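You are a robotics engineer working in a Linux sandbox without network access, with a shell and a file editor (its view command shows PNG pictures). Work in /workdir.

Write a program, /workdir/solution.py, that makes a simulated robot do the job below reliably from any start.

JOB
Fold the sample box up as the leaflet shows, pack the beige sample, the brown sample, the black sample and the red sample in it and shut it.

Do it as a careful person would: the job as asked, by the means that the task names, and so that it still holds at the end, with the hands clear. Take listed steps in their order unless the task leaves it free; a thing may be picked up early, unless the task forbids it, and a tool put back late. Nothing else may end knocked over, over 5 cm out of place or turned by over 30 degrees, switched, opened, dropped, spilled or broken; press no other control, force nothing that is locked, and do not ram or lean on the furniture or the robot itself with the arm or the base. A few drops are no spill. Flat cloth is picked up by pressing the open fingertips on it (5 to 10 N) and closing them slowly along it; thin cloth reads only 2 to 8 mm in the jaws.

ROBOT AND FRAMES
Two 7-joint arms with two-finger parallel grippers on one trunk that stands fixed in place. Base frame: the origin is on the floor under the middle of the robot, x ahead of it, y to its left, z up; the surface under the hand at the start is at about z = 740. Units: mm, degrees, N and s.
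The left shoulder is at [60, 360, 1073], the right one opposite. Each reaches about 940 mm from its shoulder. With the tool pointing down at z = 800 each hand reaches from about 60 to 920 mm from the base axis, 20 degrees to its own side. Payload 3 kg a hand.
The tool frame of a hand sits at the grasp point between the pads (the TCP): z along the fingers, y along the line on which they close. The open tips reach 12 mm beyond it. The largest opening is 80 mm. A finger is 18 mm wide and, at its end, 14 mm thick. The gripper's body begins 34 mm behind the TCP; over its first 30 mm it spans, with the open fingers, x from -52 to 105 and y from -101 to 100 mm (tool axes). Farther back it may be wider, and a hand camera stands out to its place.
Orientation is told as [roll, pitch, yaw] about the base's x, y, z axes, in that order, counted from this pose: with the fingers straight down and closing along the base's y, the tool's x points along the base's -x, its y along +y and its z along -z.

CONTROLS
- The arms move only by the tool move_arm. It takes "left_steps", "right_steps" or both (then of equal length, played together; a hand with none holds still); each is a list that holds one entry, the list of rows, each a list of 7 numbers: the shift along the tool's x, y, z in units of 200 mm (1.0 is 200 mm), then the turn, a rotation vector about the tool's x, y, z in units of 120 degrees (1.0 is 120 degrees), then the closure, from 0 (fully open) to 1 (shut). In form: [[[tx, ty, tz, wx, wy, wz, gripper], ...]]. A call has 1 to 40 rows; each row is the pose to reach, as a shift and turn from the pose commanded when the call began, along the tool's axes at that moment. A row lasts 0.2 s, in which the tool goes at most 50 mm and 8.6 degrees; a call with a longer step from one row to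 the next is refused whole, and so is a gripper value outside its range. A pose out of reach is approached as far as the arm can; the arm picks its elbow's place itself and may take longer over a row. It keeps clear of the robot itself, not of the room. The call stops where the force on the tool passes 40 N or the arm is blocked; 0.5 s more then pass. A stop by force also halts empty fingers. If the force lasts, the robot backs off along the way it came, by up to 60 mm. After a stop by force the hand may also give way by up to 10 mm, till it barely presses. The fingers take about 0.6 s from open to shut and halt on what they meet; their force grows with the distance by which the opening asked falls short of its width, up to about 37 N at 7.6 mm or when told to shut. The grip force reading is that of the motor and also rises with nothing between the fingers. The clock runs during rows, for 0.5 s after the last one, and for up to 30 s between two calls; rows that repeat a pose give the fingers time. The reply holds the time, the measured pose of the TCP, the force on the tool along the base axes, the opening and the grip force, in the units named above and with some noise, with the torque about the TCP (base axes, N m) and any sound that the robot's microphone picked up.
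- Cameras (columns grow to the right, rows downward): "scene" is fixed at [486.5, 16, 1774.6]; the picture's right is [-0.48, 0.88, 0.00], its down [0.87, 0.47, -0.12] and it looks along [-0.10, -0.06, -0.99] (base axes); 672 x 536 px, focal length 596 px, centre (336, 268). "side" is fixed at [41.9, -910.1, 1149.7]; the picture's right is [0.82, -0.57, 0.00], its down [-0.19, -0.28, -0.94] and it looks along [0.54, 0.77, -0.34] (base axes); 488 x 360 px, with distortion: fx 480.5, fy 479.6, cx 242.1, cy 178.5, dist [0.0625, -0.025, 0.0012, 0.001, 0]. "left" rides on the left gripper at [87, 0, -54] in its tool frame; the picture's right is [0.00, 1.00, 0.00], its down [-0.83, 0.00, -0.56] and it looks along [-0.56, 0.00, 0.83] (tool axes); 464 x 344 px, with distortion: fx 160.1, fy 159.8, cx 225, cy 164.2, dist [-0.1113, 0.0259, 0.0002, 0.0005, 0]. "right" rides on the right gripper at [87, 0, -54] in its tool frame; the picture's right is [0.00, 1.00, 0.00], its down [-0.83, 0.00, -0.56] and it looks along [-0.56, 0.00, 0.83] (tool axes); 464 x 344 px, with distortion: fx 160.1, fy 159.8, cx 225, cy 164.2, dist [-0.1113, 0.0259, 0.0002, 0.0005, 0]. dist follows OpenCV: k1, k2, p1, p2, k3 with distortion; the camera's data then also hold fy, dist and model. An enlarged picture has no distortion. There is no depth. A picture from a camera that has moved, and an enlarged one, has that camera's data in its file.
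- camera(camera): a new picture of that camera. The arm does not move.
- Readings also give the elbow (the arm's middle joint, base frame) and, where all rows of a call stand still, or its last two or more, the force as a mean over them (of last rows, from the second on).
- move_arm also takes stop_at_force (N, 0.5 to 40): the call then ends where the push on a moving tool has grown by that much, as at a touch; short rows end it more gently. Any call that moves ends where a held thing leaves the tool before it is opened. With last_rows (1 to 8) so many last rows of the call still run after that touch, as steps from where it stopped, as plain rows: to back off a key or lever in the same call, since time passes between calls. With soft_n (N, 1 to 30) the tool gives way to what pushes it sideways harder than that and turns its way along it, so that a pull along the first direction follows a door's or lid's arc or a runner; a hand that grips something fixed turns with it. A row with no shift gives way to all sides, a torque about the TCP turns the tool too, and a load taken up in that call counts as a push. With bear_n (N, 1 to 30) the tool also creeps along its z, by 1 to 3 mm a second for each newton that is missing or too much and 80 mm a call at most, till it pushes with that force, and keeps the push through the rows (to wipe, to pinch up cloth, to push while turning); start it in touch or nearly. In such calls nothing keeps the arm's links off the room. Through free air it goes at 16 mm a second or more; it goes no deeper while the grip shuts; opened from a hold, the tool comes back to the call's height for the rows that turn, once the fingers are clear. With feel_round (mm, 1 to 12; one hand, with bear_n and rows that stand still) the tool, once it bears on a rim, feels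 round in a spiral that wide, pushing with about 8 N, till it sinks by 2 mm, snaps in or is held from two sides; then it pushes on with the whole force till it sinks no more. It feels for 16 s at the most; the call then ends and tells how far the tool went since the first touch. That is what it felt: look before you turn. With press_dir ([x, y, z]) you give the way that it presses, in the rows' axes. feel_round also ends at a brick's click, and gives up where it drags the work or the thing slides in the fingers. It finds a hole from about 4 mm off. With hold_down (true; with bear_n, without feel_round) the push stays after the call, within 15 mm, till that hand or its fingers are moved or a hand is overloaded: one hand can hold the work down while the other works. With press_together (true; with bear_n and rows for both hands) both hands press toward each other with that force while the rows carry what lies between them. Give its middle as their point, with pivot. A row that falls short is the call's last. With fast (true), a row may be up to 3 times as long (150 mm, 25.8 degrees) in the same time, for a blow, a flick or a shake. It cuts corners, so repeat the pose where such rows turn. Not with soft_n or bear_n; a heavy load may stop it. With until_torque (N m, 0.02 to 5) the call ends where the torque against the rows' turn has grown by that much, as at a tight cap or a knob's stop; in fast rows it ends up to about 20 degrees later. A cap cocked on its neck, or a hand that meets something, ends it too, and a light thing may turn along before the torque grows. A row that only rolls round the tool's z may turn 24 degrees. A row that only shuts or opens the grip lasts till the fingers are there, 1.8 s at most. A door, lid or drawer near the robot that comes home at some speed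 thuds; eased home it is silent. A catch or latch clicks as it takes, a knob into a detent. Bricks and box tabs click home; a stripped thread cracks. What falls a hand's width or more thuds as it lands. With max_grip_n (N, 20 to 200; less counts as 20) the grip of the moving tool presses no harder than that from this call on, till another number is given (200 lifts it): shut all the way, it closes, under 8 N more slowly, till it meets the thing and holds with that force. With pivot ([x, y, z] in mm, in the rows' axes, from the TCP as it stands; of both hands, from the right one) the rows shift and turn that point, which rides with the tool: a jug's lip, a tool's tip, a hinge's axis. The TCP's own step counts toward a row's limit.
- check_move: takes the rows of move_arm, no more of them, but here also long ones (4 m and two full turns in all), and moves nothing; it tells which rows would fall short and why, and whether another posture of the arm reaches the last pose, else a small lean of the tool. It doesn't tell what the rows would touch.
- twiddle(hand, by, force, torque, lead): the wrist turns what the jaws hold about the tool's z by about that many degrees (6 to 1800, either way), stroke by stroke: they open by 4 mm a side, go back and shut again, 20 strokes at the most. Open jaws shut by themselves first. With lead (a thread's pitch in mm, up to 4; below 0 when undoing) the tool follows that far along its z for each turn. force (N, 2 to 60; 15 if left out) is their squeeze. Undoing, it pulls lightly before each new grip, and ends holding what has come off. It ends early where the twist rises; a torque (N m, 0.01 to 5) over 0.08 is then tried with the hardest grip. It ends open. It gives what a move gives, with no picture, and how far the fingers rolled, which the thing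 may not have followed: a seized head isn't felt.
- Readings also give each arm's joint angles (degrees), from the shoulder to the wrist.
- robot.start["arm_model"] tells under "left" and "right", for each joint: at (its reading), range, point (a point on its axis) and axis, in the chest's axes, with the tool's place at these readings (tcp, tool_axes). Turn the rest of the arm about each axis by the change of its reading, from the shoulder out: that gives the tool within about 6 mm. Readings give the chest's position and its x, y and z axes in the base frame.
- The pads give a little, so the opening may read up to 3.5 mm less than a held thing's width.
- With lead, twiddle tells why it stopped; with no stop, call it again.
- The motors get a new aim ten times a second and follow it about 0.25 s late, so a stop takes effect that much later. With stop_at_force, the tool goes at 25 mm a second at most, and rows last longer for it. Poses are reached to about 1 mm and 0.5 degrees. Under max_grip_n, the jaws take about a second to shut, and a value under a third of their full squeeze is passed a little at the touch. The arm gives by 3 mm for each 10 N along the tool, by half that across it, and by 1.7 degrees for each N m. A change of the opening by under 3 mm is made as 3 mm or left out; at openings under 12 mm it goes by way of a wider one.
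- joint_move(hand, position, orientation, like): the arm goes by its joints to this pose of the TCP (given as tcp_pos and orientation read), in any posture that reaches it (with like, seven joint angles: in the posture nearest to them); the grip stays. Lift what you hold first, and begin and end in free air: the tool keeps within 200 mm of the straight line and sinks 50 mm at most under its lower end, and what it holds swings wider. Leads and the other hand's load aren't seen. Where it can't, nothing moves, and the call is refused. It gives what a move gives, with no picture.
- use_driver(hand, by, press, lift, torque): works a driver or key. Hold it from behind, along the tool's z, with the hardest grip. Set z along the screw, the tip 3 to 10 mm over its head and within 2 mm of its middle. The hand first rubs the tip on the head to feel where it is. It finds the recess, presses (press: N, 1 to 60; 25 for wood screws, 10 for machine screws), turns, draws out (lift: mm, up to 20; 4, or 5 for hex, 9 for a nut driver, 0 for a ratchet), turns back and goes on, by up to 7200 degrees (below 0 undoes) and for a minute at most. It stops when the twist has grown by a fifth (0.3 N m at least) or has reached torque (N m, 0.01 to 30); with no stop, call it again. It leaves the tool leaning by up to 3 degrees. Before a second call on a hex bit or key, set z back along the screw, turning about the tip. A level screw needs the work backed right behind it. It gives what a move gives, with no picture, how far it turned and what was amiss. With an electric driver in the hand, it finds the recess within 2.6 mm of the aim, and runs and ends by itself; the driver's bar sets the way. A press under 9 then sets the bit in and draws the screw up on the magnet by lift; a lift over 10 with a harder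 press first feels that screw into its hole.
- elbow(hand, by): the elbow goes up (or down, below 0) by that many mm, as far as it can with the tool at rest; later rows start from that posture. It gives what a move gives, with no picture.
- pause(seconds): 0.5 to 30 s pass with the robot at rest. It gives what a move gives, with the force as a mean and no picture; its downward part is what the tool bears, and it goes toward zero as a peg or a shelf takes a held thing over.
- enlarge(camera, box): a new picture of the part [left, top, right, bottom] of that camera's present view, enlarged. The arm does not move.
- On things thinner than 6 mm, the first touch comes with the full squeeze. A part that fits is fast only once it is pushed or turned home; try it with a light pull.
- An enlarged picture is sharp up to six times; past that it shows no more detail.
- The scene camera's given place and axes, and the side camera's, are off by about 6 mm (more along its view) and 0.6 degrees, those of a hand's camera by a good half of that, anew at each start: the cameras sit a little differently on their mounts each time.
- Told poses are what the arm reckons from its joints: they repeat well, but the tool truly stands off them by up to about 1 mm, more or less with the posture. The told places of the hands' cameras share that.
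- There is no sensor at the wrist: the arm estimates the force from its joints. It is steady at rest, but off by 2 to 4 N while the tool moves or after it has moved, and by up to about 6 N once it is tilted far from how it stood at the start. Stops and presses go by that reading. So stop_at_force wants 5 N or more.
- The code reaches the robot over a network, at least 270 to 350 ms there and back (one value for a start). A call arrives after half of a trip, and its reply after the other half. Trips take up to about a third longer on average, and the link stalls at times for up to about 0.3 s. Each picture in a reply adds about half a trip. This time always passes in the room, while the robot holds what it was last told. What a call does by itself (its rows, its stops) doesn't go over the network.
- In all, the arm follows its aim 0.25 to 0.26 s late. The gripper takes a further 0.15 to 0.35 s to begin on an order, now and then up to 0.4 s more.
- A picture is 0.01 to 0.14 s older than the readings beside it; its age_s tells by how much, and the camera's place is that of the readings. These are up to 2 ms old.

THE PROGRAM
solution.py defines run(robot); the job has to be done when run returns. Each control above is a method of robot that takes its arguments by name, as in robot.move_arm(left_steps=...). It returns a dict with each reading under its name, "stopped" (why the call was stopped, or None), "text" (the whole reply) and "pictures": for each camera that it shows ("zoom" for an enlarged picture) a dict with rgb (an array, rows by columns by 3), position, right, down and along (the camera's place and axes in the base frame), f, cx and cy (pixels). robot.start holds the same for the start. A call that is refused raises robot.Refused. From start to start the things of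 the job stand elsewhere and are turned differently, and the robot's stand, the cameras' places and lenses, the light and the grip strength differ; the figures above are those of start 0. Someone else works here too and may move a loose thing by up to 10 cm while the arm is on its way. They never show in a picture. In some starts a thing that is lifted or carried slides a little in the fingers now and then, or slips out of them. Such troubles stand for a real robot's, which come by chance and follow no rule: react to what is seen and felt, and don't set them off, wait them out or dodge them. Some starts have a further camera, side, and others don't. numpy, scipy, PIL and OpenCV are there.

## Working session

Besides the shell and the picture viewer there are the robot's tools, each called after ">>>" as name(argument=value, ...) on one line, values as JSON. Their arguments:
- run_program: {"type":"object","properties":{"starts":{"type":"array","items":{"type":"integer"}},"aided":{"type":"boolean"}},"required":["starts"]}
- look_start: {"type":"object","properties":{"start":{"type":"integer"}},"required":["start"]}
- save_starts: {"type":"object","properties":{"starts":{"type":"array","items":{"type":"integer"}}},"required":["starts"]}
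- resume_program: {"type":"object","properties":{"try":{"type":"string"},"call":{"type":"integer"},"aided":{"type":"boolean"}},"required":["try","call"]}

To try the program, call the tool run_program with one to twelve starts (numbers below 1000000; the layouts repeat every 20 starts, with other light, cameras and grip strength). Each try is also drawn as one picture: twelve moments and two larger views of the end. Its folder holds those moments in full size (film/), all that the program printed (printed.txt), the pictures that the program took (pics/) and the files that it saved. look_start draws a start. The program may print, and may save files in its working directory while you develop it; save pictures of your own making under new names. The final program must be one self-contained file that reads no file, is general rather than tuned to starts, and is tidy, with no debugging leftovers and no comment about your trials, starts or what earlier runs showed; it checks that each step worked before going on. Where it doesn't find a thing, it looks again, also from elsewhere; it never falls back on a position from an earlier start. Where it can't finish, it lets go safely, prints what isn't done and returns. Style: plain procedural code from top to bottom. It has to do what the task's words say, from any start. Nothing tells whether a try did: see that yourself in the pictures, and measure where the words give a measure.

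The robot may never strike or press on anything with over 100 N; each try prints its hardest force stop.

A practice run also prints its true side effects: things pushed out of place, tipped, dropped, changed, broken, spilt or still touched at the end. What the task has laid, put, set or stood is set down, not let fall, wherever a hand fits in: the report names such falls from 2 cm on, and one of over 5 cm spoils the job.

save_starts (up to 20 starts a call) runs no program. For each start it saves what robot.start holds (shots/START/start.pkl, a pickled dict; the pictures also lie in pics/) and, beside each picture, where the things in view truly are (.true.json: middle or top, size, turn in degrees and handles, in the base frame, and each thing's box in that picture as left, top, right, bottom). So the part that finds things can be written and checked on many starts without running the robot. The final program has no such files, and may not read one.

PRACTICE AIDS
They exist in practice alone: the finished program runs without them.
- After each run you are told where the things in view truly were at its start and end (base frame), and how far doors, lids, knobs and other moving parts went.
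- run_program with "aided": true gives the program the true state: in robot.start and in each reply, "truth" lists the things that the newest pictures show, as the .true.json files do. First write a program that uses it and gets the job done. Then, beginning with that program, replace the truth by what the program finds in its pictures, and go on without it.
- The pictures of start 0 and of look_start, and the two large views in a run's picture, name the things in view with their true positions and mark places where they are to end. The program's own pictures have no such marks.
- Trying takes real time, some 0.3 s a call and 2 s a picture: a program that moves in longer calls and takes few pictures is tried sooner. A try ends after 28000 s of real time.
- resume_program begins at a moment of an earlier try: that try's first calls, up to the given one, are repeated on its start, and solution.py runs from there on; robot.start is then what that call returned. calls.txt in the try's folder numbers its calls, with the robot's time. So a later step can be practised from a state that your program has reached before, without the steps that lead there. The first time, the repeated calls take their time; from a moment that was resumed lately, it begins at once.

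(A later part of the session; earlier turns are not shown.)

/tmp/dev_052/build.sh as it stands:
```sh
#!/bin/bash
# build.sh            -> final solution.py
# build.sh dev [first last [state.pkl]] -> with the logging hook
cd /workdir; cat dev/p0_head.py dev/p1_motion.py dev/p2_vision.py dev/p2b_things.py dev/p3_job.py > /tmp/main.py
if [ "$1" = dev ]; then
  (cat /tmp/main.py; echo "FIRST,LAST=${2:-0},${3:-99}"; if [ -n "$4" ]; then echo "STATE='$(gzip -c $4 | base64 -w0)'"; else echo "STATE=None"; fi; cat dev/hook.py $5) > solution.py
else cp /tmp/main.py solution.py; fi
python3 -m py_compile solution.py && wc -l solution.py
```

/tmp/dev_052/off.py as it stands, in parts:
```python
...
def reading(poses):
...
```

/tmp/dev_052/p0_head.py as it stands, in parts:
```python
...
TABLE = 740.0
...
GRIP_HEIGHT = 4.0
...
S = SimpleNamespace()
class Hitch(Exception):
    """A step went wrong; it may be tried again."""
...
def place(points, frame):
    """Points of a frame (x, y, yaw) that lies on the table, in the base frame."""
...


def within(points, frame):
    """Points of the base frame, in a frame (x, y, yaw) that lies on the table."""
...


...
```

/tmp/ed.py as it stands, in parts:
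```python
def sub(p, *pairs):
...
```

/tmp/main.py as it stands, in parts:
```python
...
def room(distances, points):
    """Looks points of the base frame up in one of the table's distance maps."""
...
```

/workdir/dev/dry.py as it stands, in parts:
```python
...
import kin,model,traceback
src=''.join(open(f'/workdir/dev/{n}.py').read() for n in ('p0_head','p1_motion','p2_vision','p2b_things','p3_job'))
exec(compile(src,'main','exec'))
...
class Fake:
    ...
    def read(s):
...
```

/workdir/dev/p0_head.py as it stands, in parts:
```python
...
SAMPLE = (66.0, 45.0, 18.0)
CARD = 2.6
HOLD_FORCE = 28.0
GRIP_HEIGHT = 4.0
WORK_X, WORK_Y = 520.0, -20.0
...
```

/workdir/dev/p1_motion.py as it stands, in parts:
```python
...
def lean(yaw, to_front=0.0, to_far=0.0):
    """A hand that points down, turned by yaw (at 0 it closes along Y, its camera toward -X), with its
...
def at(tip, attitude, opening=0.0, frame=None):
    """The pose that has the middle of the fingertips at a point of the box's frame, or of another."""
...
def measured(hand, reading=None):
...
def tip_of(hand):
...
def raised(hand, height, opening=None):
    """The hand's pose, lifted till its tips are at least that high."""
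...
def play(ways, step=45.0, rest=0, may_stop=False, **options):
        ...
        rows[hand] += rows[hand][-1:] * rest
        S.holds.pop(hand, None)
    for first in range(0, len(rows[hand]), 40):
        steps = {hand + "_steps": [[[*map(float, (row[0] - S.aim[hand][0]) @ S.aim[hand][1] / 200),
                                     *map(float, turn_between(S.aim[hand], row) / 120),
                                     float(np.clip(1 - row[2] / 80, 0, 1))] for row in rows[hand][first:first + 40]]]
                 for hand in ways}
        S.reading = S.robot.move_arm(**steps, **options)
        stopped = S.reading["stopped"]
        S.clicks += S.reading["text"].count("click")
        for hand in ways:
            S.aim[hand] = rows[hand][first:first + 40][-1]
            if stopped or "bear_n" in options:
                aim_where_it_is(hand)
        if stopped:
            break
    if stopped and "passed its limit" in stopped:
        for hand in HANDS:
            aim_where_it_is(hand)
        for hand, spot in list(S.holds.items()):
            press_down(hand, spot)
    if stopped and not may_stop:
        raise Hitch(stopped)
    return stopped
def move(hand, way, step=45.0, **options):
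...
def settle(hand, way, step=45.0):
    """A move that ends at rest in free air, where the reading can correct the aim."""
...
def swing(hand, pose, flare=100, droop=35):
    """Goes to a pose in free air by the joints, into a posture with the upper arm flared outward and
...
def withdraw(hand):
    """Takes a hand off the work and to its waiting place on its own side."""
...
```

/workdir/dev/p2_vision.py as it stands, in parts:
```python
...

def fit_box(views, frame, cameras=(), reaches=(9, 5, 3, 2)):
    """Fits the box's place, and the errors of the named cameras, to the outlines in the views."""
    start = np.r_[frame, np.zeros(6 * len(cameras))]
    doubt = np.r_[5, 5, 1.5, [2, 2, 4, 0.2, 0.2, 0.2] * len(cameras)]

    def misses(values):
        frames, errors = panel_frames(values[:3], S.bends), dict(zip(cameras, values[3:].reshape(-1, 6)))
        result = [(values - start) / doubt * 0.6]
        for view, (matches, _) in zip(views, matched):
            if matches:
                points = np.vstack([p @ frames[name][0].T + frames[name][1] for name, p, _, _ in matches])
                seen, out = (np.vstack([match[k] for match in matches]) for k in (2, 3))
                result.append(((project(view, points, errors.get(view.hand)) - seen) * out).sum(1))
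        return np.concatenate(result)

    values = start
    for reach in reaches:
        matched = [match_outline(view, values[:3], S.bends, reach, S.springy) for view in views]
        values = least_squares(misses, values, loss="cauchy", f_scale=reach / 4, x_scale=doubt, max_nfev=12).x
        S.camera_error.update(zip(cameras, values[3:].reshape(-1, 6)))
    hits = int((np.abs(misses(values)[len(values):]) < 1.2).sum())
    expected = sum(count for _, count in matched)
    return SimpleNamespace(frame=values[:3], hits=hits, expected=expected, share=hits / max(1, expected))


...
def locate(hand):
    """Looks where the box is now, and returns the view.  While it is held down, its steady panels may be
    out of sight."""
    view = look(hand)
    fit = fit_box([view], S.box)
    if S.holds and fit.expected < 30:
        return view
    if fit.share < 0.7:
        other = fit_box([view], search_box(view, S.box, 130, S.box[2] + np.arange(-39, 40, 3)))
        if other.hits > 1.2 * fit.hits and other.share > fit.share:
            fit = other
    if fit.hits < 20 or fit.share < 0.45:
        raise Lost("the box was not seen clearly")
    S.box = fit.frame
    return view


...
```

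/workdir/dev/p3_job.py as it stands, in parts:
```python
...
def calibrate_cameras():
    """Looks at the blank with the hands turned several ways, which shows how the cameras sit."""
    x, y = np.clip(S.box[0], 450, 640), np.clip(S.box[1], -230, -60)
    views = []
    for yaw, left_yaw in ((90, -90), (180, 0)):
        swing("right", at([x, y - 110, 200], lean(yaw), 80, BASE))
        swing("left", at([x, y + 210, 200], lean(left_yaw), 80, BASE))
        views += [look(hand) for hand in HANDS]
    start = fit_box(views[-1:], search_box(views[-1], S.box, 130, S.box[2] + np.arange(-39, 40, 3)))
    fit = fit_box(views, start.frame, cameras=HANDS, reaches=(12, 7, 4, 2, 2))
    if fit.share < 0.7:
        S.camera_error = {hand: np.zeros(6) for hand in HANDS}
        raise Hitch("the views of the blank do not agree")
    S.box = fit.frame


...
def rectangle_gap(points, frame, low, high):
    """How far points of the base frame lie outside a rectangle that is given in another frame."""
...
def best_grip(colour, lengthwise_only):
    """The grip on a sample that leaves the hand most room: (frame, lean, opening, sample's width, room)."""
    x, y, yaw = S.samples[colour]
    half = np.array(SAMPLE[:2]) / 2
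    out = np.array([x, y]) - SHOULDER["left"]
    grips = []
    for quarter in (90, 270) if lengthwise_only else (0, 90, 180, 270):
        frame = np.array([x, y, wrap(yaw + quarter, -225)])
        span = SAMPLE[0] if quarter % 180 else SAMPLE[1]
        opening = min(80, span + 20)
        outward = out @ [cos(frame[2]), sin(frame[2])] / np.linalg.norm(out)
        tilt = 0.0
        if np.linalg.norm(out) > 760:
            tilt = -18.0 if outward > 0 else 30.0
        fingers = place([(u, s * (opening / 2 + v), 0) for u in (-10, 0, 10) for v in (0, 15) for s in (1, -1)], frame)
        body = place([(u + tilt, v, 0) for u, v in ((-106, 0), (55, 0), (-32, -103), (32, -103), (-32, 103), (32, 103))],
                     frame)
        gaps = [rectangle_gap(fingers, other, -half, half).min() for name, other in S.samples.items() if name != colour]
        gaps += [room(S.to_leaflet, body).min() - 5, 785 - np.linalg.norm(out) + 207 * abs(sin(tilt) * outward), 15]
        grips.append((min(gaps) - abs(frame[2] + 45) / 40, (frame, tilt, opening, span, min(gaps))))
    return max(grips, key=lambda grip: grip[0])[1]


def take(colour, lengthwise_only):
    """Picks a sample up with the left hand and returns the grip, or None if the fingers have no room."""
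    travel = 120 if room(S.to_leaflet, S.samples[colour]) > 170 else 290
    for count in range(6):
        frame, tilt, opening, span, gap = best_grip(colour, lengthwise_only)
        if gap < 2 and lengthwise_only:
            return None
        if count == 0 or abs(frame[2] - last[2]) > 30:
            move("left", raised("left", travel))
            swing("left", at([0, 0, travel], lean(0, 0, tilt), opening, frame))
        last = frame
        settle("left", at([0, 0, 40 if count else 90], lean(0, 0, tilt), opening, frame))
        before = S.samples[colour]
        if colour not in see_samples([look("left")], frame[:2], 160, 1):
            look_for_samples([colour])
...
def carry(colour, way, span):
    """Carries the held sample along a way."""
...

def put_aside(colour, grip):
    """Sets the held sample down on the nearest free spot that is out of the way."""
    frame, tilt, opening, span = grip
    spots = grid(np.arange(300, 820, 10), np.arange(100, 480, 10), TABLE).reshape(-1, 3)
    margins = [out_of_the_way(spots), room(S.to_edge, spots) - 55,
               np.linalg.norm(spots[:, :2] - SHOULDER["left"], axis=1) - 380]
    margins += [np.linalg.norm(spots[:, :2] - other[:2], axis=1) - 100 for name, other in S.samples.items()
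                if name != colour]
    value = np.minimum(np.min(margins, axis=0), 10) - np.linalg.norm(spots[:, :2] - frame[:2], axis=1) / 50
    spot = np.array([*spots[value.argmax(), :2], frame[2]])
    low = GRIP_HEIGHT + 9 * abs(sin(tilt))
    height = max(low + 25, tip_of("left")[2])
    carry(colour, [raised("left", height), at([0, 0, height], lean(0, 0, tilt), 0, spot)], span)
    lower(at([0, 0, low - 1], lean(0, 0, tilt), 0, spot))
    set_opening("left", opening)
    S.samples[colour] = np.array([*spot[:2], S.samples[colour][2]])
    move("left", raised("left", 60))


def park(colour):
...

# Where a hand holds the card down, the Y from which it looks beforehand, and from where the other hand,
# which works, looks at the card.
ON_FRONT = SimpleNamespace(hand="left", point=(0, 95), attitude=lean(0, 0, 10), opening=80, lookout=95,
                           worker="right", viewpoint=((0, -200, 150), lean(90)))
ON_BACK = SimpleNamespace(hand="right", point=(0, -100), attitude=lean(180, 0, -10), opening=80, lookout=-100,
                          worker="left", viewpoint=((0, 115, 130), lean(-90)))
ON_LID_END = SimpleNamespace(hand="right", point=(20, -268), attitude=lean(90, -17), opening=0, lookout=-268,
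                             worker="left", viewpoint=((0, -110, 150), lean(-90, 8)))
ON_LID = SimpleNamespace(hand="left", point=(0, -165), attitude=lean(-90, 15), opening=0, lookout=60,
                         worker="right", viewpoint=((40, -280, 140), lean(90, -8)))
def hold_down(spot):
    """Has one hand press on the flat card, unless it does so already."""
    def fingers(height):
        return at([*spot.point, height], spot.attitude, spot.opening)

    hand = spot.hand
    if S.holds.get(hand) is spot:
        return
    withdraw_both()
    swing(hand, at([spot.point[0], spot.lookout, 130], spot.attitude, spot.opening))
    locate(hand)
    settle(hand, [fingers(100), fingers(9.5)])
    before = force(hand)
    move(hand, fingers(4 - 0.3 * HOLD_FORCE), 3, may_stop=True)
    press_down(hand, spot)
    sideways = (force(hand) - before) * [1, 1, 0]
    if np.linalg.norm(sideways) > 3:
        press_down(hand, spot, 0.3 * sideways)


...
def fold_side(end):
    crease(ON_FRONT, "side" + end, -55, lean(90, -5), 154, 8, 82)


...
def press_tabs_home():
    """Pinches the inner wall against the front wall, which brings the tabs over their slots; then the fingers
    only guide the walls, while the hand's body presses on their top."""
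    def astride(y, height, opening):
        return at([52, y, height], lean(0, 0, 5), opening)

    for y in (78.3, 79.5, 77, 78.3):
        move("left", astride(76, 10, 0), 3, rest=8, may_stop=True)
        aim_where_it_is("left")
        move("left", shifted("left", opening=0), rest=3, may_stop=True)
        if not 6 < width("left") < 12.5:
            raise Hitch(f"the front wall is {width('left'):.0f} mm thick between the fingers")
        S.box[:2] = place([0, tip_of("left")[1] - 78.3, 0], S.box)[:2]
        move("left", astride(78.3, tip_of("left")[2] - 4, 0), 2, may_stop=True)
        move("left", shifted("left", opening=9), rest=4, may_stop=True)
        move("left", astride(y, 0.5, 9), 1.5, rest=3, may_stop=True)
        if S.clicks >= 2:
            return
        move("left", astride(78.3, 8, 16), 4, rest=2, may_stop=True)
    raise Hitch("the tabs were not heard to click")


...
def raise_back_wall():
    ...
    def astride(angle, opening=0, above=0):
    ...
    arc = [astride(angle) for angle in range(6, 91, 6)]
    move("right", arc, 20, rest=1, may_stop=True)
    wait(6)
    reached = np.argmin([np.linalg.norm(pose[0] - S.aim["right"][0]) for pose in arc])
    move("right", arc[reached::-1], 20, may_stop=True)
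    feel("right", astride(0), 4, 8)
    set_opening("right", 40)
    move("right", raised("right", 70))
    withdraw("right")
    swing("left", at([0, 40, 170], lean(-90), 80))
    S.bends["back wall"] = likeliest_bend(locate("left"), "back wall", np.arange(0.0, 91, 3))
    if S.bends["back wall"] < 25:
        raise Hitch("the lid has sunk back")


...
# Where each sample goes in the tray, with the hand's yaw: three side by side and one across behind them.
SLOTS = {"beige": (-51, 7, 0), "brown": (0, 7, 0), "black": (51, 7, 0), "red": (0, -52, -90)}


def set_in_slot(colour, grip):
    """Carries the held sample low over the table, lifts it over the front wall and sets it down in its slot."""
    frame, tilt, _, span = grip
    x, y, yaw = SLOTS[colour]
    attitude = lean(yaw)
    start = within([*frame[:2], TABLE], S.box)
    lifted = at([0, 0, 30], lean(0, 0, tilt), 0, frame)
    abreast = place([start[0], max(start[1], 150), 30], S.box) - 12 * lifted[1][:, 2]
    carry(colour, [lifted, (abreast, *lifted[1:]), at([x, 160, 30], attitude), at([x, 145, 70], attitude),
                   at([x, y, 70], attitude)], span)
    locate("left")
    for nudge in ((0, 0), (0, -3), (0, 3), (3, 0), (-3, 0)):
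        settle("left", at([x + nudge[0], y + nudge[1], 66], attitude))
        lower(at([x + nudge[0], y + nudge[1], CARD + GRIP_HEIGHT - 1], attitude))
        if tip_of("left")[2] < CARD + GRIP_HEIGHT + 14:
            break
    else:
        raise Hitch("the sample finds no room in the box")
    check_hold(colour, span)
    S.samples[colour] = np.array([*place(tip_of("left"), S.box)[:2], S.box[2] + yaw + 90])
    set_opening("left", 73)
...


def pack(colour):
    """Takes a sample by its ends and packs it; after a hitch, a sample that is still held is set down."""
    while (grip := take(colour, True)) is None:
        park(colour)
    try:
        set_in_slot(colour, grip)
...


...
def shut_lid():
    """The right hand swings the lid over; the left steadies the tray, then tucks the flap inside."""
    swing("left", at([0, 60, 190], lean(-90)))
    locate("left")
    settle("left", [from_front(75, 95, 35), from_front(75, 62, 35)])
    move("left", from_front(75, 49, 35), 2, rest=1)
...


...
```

```bash
cd /workdir && cat /tmp/ed.py && rm -rf /tmp/dev_053 && cp -r dev /tmp/dev_053 && cat > /tmp/e.py <<'EOF'
exec(open('/tmp/ed.py').read())
sub('p2_vision.py','reaches=(9, 5, 3, 2)):','reaches=(9, 5, 3, 2.5)):','< 1.2).sum())','< 1.8).sum())',
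 'if fit.share < 0.7:\n        other','if fit.share < 0.8:\n        other','fit.share < 0.45:','fit.share < 0.5:')
sub('p1_motion.py','''        stopped = S.reading["stopped"]
        S.clicks += S.reading["text"].count("click")
        for hand in ways:
            S.aim[hand] = rows[hand][first:first + 40][-1]
            if stopped or "bear_n" in options:
''','''        stopped = S.reading["stopped"]
        S.clicks += S.reading["text"].count("click")
        for hand in ways:
            S.aim[hand] = rows[hand][first:first + 40][-1]
            if "out of reach" in S.reading["text"] and np.linalg.norm(measured(hand)[0] - S.aim[hand][0]) > 12:
                stopped = stopped or f"the {hand} hand does not reach"
            if stopped or "bear_n" in options:
''')
sub('p3_job.py',
'''# Where a hand holds the card down, the Y from which it looks beforehand, and from where the other hand,
# which works, looks at the card.''','''# Where a hand holds the card down, the Y and height from which it looks beforehand, and from where the
# other hand, which works, looks at the card.''',
'lookout=95,','lookout=(95, 130),','lookout=-100,','lookout=(-100, 130),','lookout=-268,','lookout=(-268, 80),','lookout=60,','lookout=(60, 130),',
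'at([spot.point[0], spot.lookout, 130]','at([spot.point[0], *spot.lookout]',
'settle(hand, [fingers(100), fingers(9.5)])','settle(hand, [fingers(spot.lookout[1] - 30), fingers(9.5)])',
'lean(90, -5), 154, 8, 82)','lean(90, -5), 162, 8, 87)',
'''        move("left", astride(y, 0.5, 9), 1.5, rest=3, may_stop=True)
        if S.clicks >= 2:
            return
        move("left", astride(78.3, 8, 16), 4, rest=2, may_stop=True)
''','''        move("left", astride(y, tip_of("left")[2] - 11.5, 9), 1.5, rest=3, may_stop=True)
        if S.clicks < 2:
            move("left", astride(78.3, 5, 16), 4, rest=3, may_stop=True)
        if S.clicks >= 2:
            return
''',
# grips
'''for u in (-10, 0, 10) for v in (0, 15) for s in (1, -1)], frame)''','''for u in (-10, 0, 10) for v in (0, 7, 15)
                         for s in (1, -1)], frame)''',
'''        grips.append((min(gaps)''','''        if S.bends["front wall"]:
            gaps.append(np.abs(rectangle_gap(fingers, S.box, *TRAY)).min() - 4)
        grips.append((min(gaps)''',
'''        if gap < 2 and lengthwise_only:
            return None''','''        if lengthwise_only and (gap < 2 or tilt):
            return None''',
'''returns the grip, or None if the fingers have no room."""''','''returns the grip, or None if it can't be taken squarely by its ends
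    when that is asked."""''',
'''def put_aside(colour, grip):''','''def at_the_tray(frame):
    """Whether a sample there has to be lifted over the walls to get away."""
    return S.bends["front wall"] and rectangle_gap([*frame[:2], TABLE], S.box, *TRAY) < 45


def put_aside(colour, grip):''',
'''    height = max(low + 25, tip_of("left")[2])''','''    height = low + (70 if at_the_tray(S.aim["left"][0]) else 25)''',
'''SLOTS = {"beige": (-51, 7, 0), "brown": (0, 7, 0), "black": (51, 7, 0), "red": (0, -52, -90)}
''','''SLOTS = {"beige": (-53, 8, 0), "brown": (0, 8, 0), "black": (53, 8, 0), "red": (0, -53, -90)}


def watch_tray():
    """The right hand, which is idle during the packing, looks from above the lid where the tray is."""
    pose = at([0, -200, 250], lean(90), S.aim["right"][2])
    if np.linalg.norm(pose[0] - S.aim["right"][0]) > 15:
        move("right", raised("right", 250))
        swing("right", pose)
    locate("right")
''',
'''    frame, tilt, _, span = grip
    x, y, yaw = SLOTS[colour]
    attitude = lean(yaw)
    start = within([*frame[:2], TABLE], S.box)
    lifted = at([0, 0, 30], lean(0, 0, tilt), 0, frame)
    abreast = place([start[0], max(start[1], 150), 30], S.box) - 12 * lifted[1][:, 2]
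    carry(colour, [lifted, (abreast, *lifted[1:]), at([x, 160, 30], attitude), at([x, 145, 70], attitude),
                   at([x, y, 70], attitude)], span)
    locate("left")
''','''    frame, _, _, span = grip
    x, y, yaw = SLOTS[colour]
    attitude = lean(yaw)
    if at_the_tray(frame):
        carry(colour, [raised("left", 70), at([x, 145, 70], attitude)], span)
    else:
        start = within([*frame[:2], TABLE], S.box)
        abreast = at([start[0], max(start[1], 150), 30], lean(frame[2] - S.box[2]))
        carry(colour, [raised("left", 30), abreast, at([x, 160, 30], attitude)], span)
    locate("right")
    carry(colour, [at([x, 145, 70], attitude), at([x, y, 70], attitude)], span)
''',
'CARD + GRIP_HEIGHT + 14:','CARD + GRIP_HEIGHT + 7:',
'''    while (grip := take(colour, True)) is None:
        park(colour)
    try:''','''    watch_tray()
    grip = take(colour, True)
    if grip is None:
        park(colour)
        grip = take(colour, True)
    if grip is None:
        raise Hitch("there is no room to take the sample by its ends")
    try:''',
'''    swing("left", at([0, 60, 190], lean(-90)))
    locate("left")
''','''    withdraw("right")
    swing("left", at([0, 60, 190], lean(-90)))
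    locate("left")
''')
sub('p0_head.py','CARD = 2.6\n','CARD = 2.6\nTRAY = (-86.6, -80.0), (86.6, 78.0)\n')
EOF
python3 /tmp/e.py && dev/build.sh dev && python3 dev/dry.py 365 440 560 650
```

```text
def sub(p, *pairs):
    p='/workdir/dev/'+p; s=open(p).read()
    for a,b in zip(pairs[::2],pairs[1::2]):
        assert s.count(a)==1,(s.count(a),a)
        s=s.replace(a,b)
    open(p,'w').write(s)
1476 solution.py
365 ('crease', 1006) gap=1 Lhand-Rhand4
365 ('crease', 1009) gap=3 Lhand-Rhand4
365 ('fold_ear', 1032) gap=2 Lhand-Rhand4
586.6999999999962
440 ('crease', 1006) gap=1 Lhand-Rhand4
440 ('crease', 1009) gap=3 Lhand-Rhand4
440 ('fold_ear', 1032) gap=2 Lhand-Rhand4
584.6999999999958
560 ('crease', 1006) gap=1 Lhand-Rhand4
560 ('crease', 1009) gap=3 Lhand-Rhand4
560 ('fold_ear', 1032) gap=2 Lhand-Rhand4
583.2999999999955
650 ('crease', 1006) gap=1 Lhand-Rhand4
650 ('crease', 1009) gap=3 Lhand-Rhand4
650 ('fold_ear', 1032) gap=2 Lhand-Rhand4
584.0999999999957
```

```bash
cd /workdir && sed 's#/workdir/dev/{n}#/tmp/dev_053/{n}#' dev/dry.py > /tmp/dry_old.py && python3 /tmp/dry_old.py 440; sed -n '1004,1010p;1030,1033p' solution.py
```

```text
440 ('crease', 994) gap=1 Lhand-Rhand4
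440 ('crease', 997) gap=3 Lhand-Rhand4
440 ('fold_ear', 1020) gap=2 Lhand-Rhand4
571.7999999999939
        raise Hitch("the finger did not get under the panel")
    move(hand, under[4:], 6)
    move(hand, arc(0.765 * depth, np.linspace(90, top, 6), attitude_over), 8, rest=1)
    wait(seconds)
    push = np.linalg.norm(force(hand) - unloaded)
    move(hand, arc(0.765 * depth, [110], attitude_over) + [finger(22, 0.8 * depth), finger(22, 100)], 15)
    if name.startswith("side") and push < 4 or still_out(inspect(spot), name):
    move(hand, [pad(36 * sin(angle) - 5, 36 * cos(angle) + 10, 13, 6) for angle in (-10, 5, 20, 35, 50)]
               + [pad(32, 24, 17, 3), pad(43, 10, 22)], 8)
    move(hand, [pad(10 + 36 * sin(angle), 10 + 36 * cos(angle), 22) for angle in np.linspace(105, 155, 4)], 10, rest=6)
    move(hand, [pad(44, 0, 22), pad(44, 8, 100)], 15)
```

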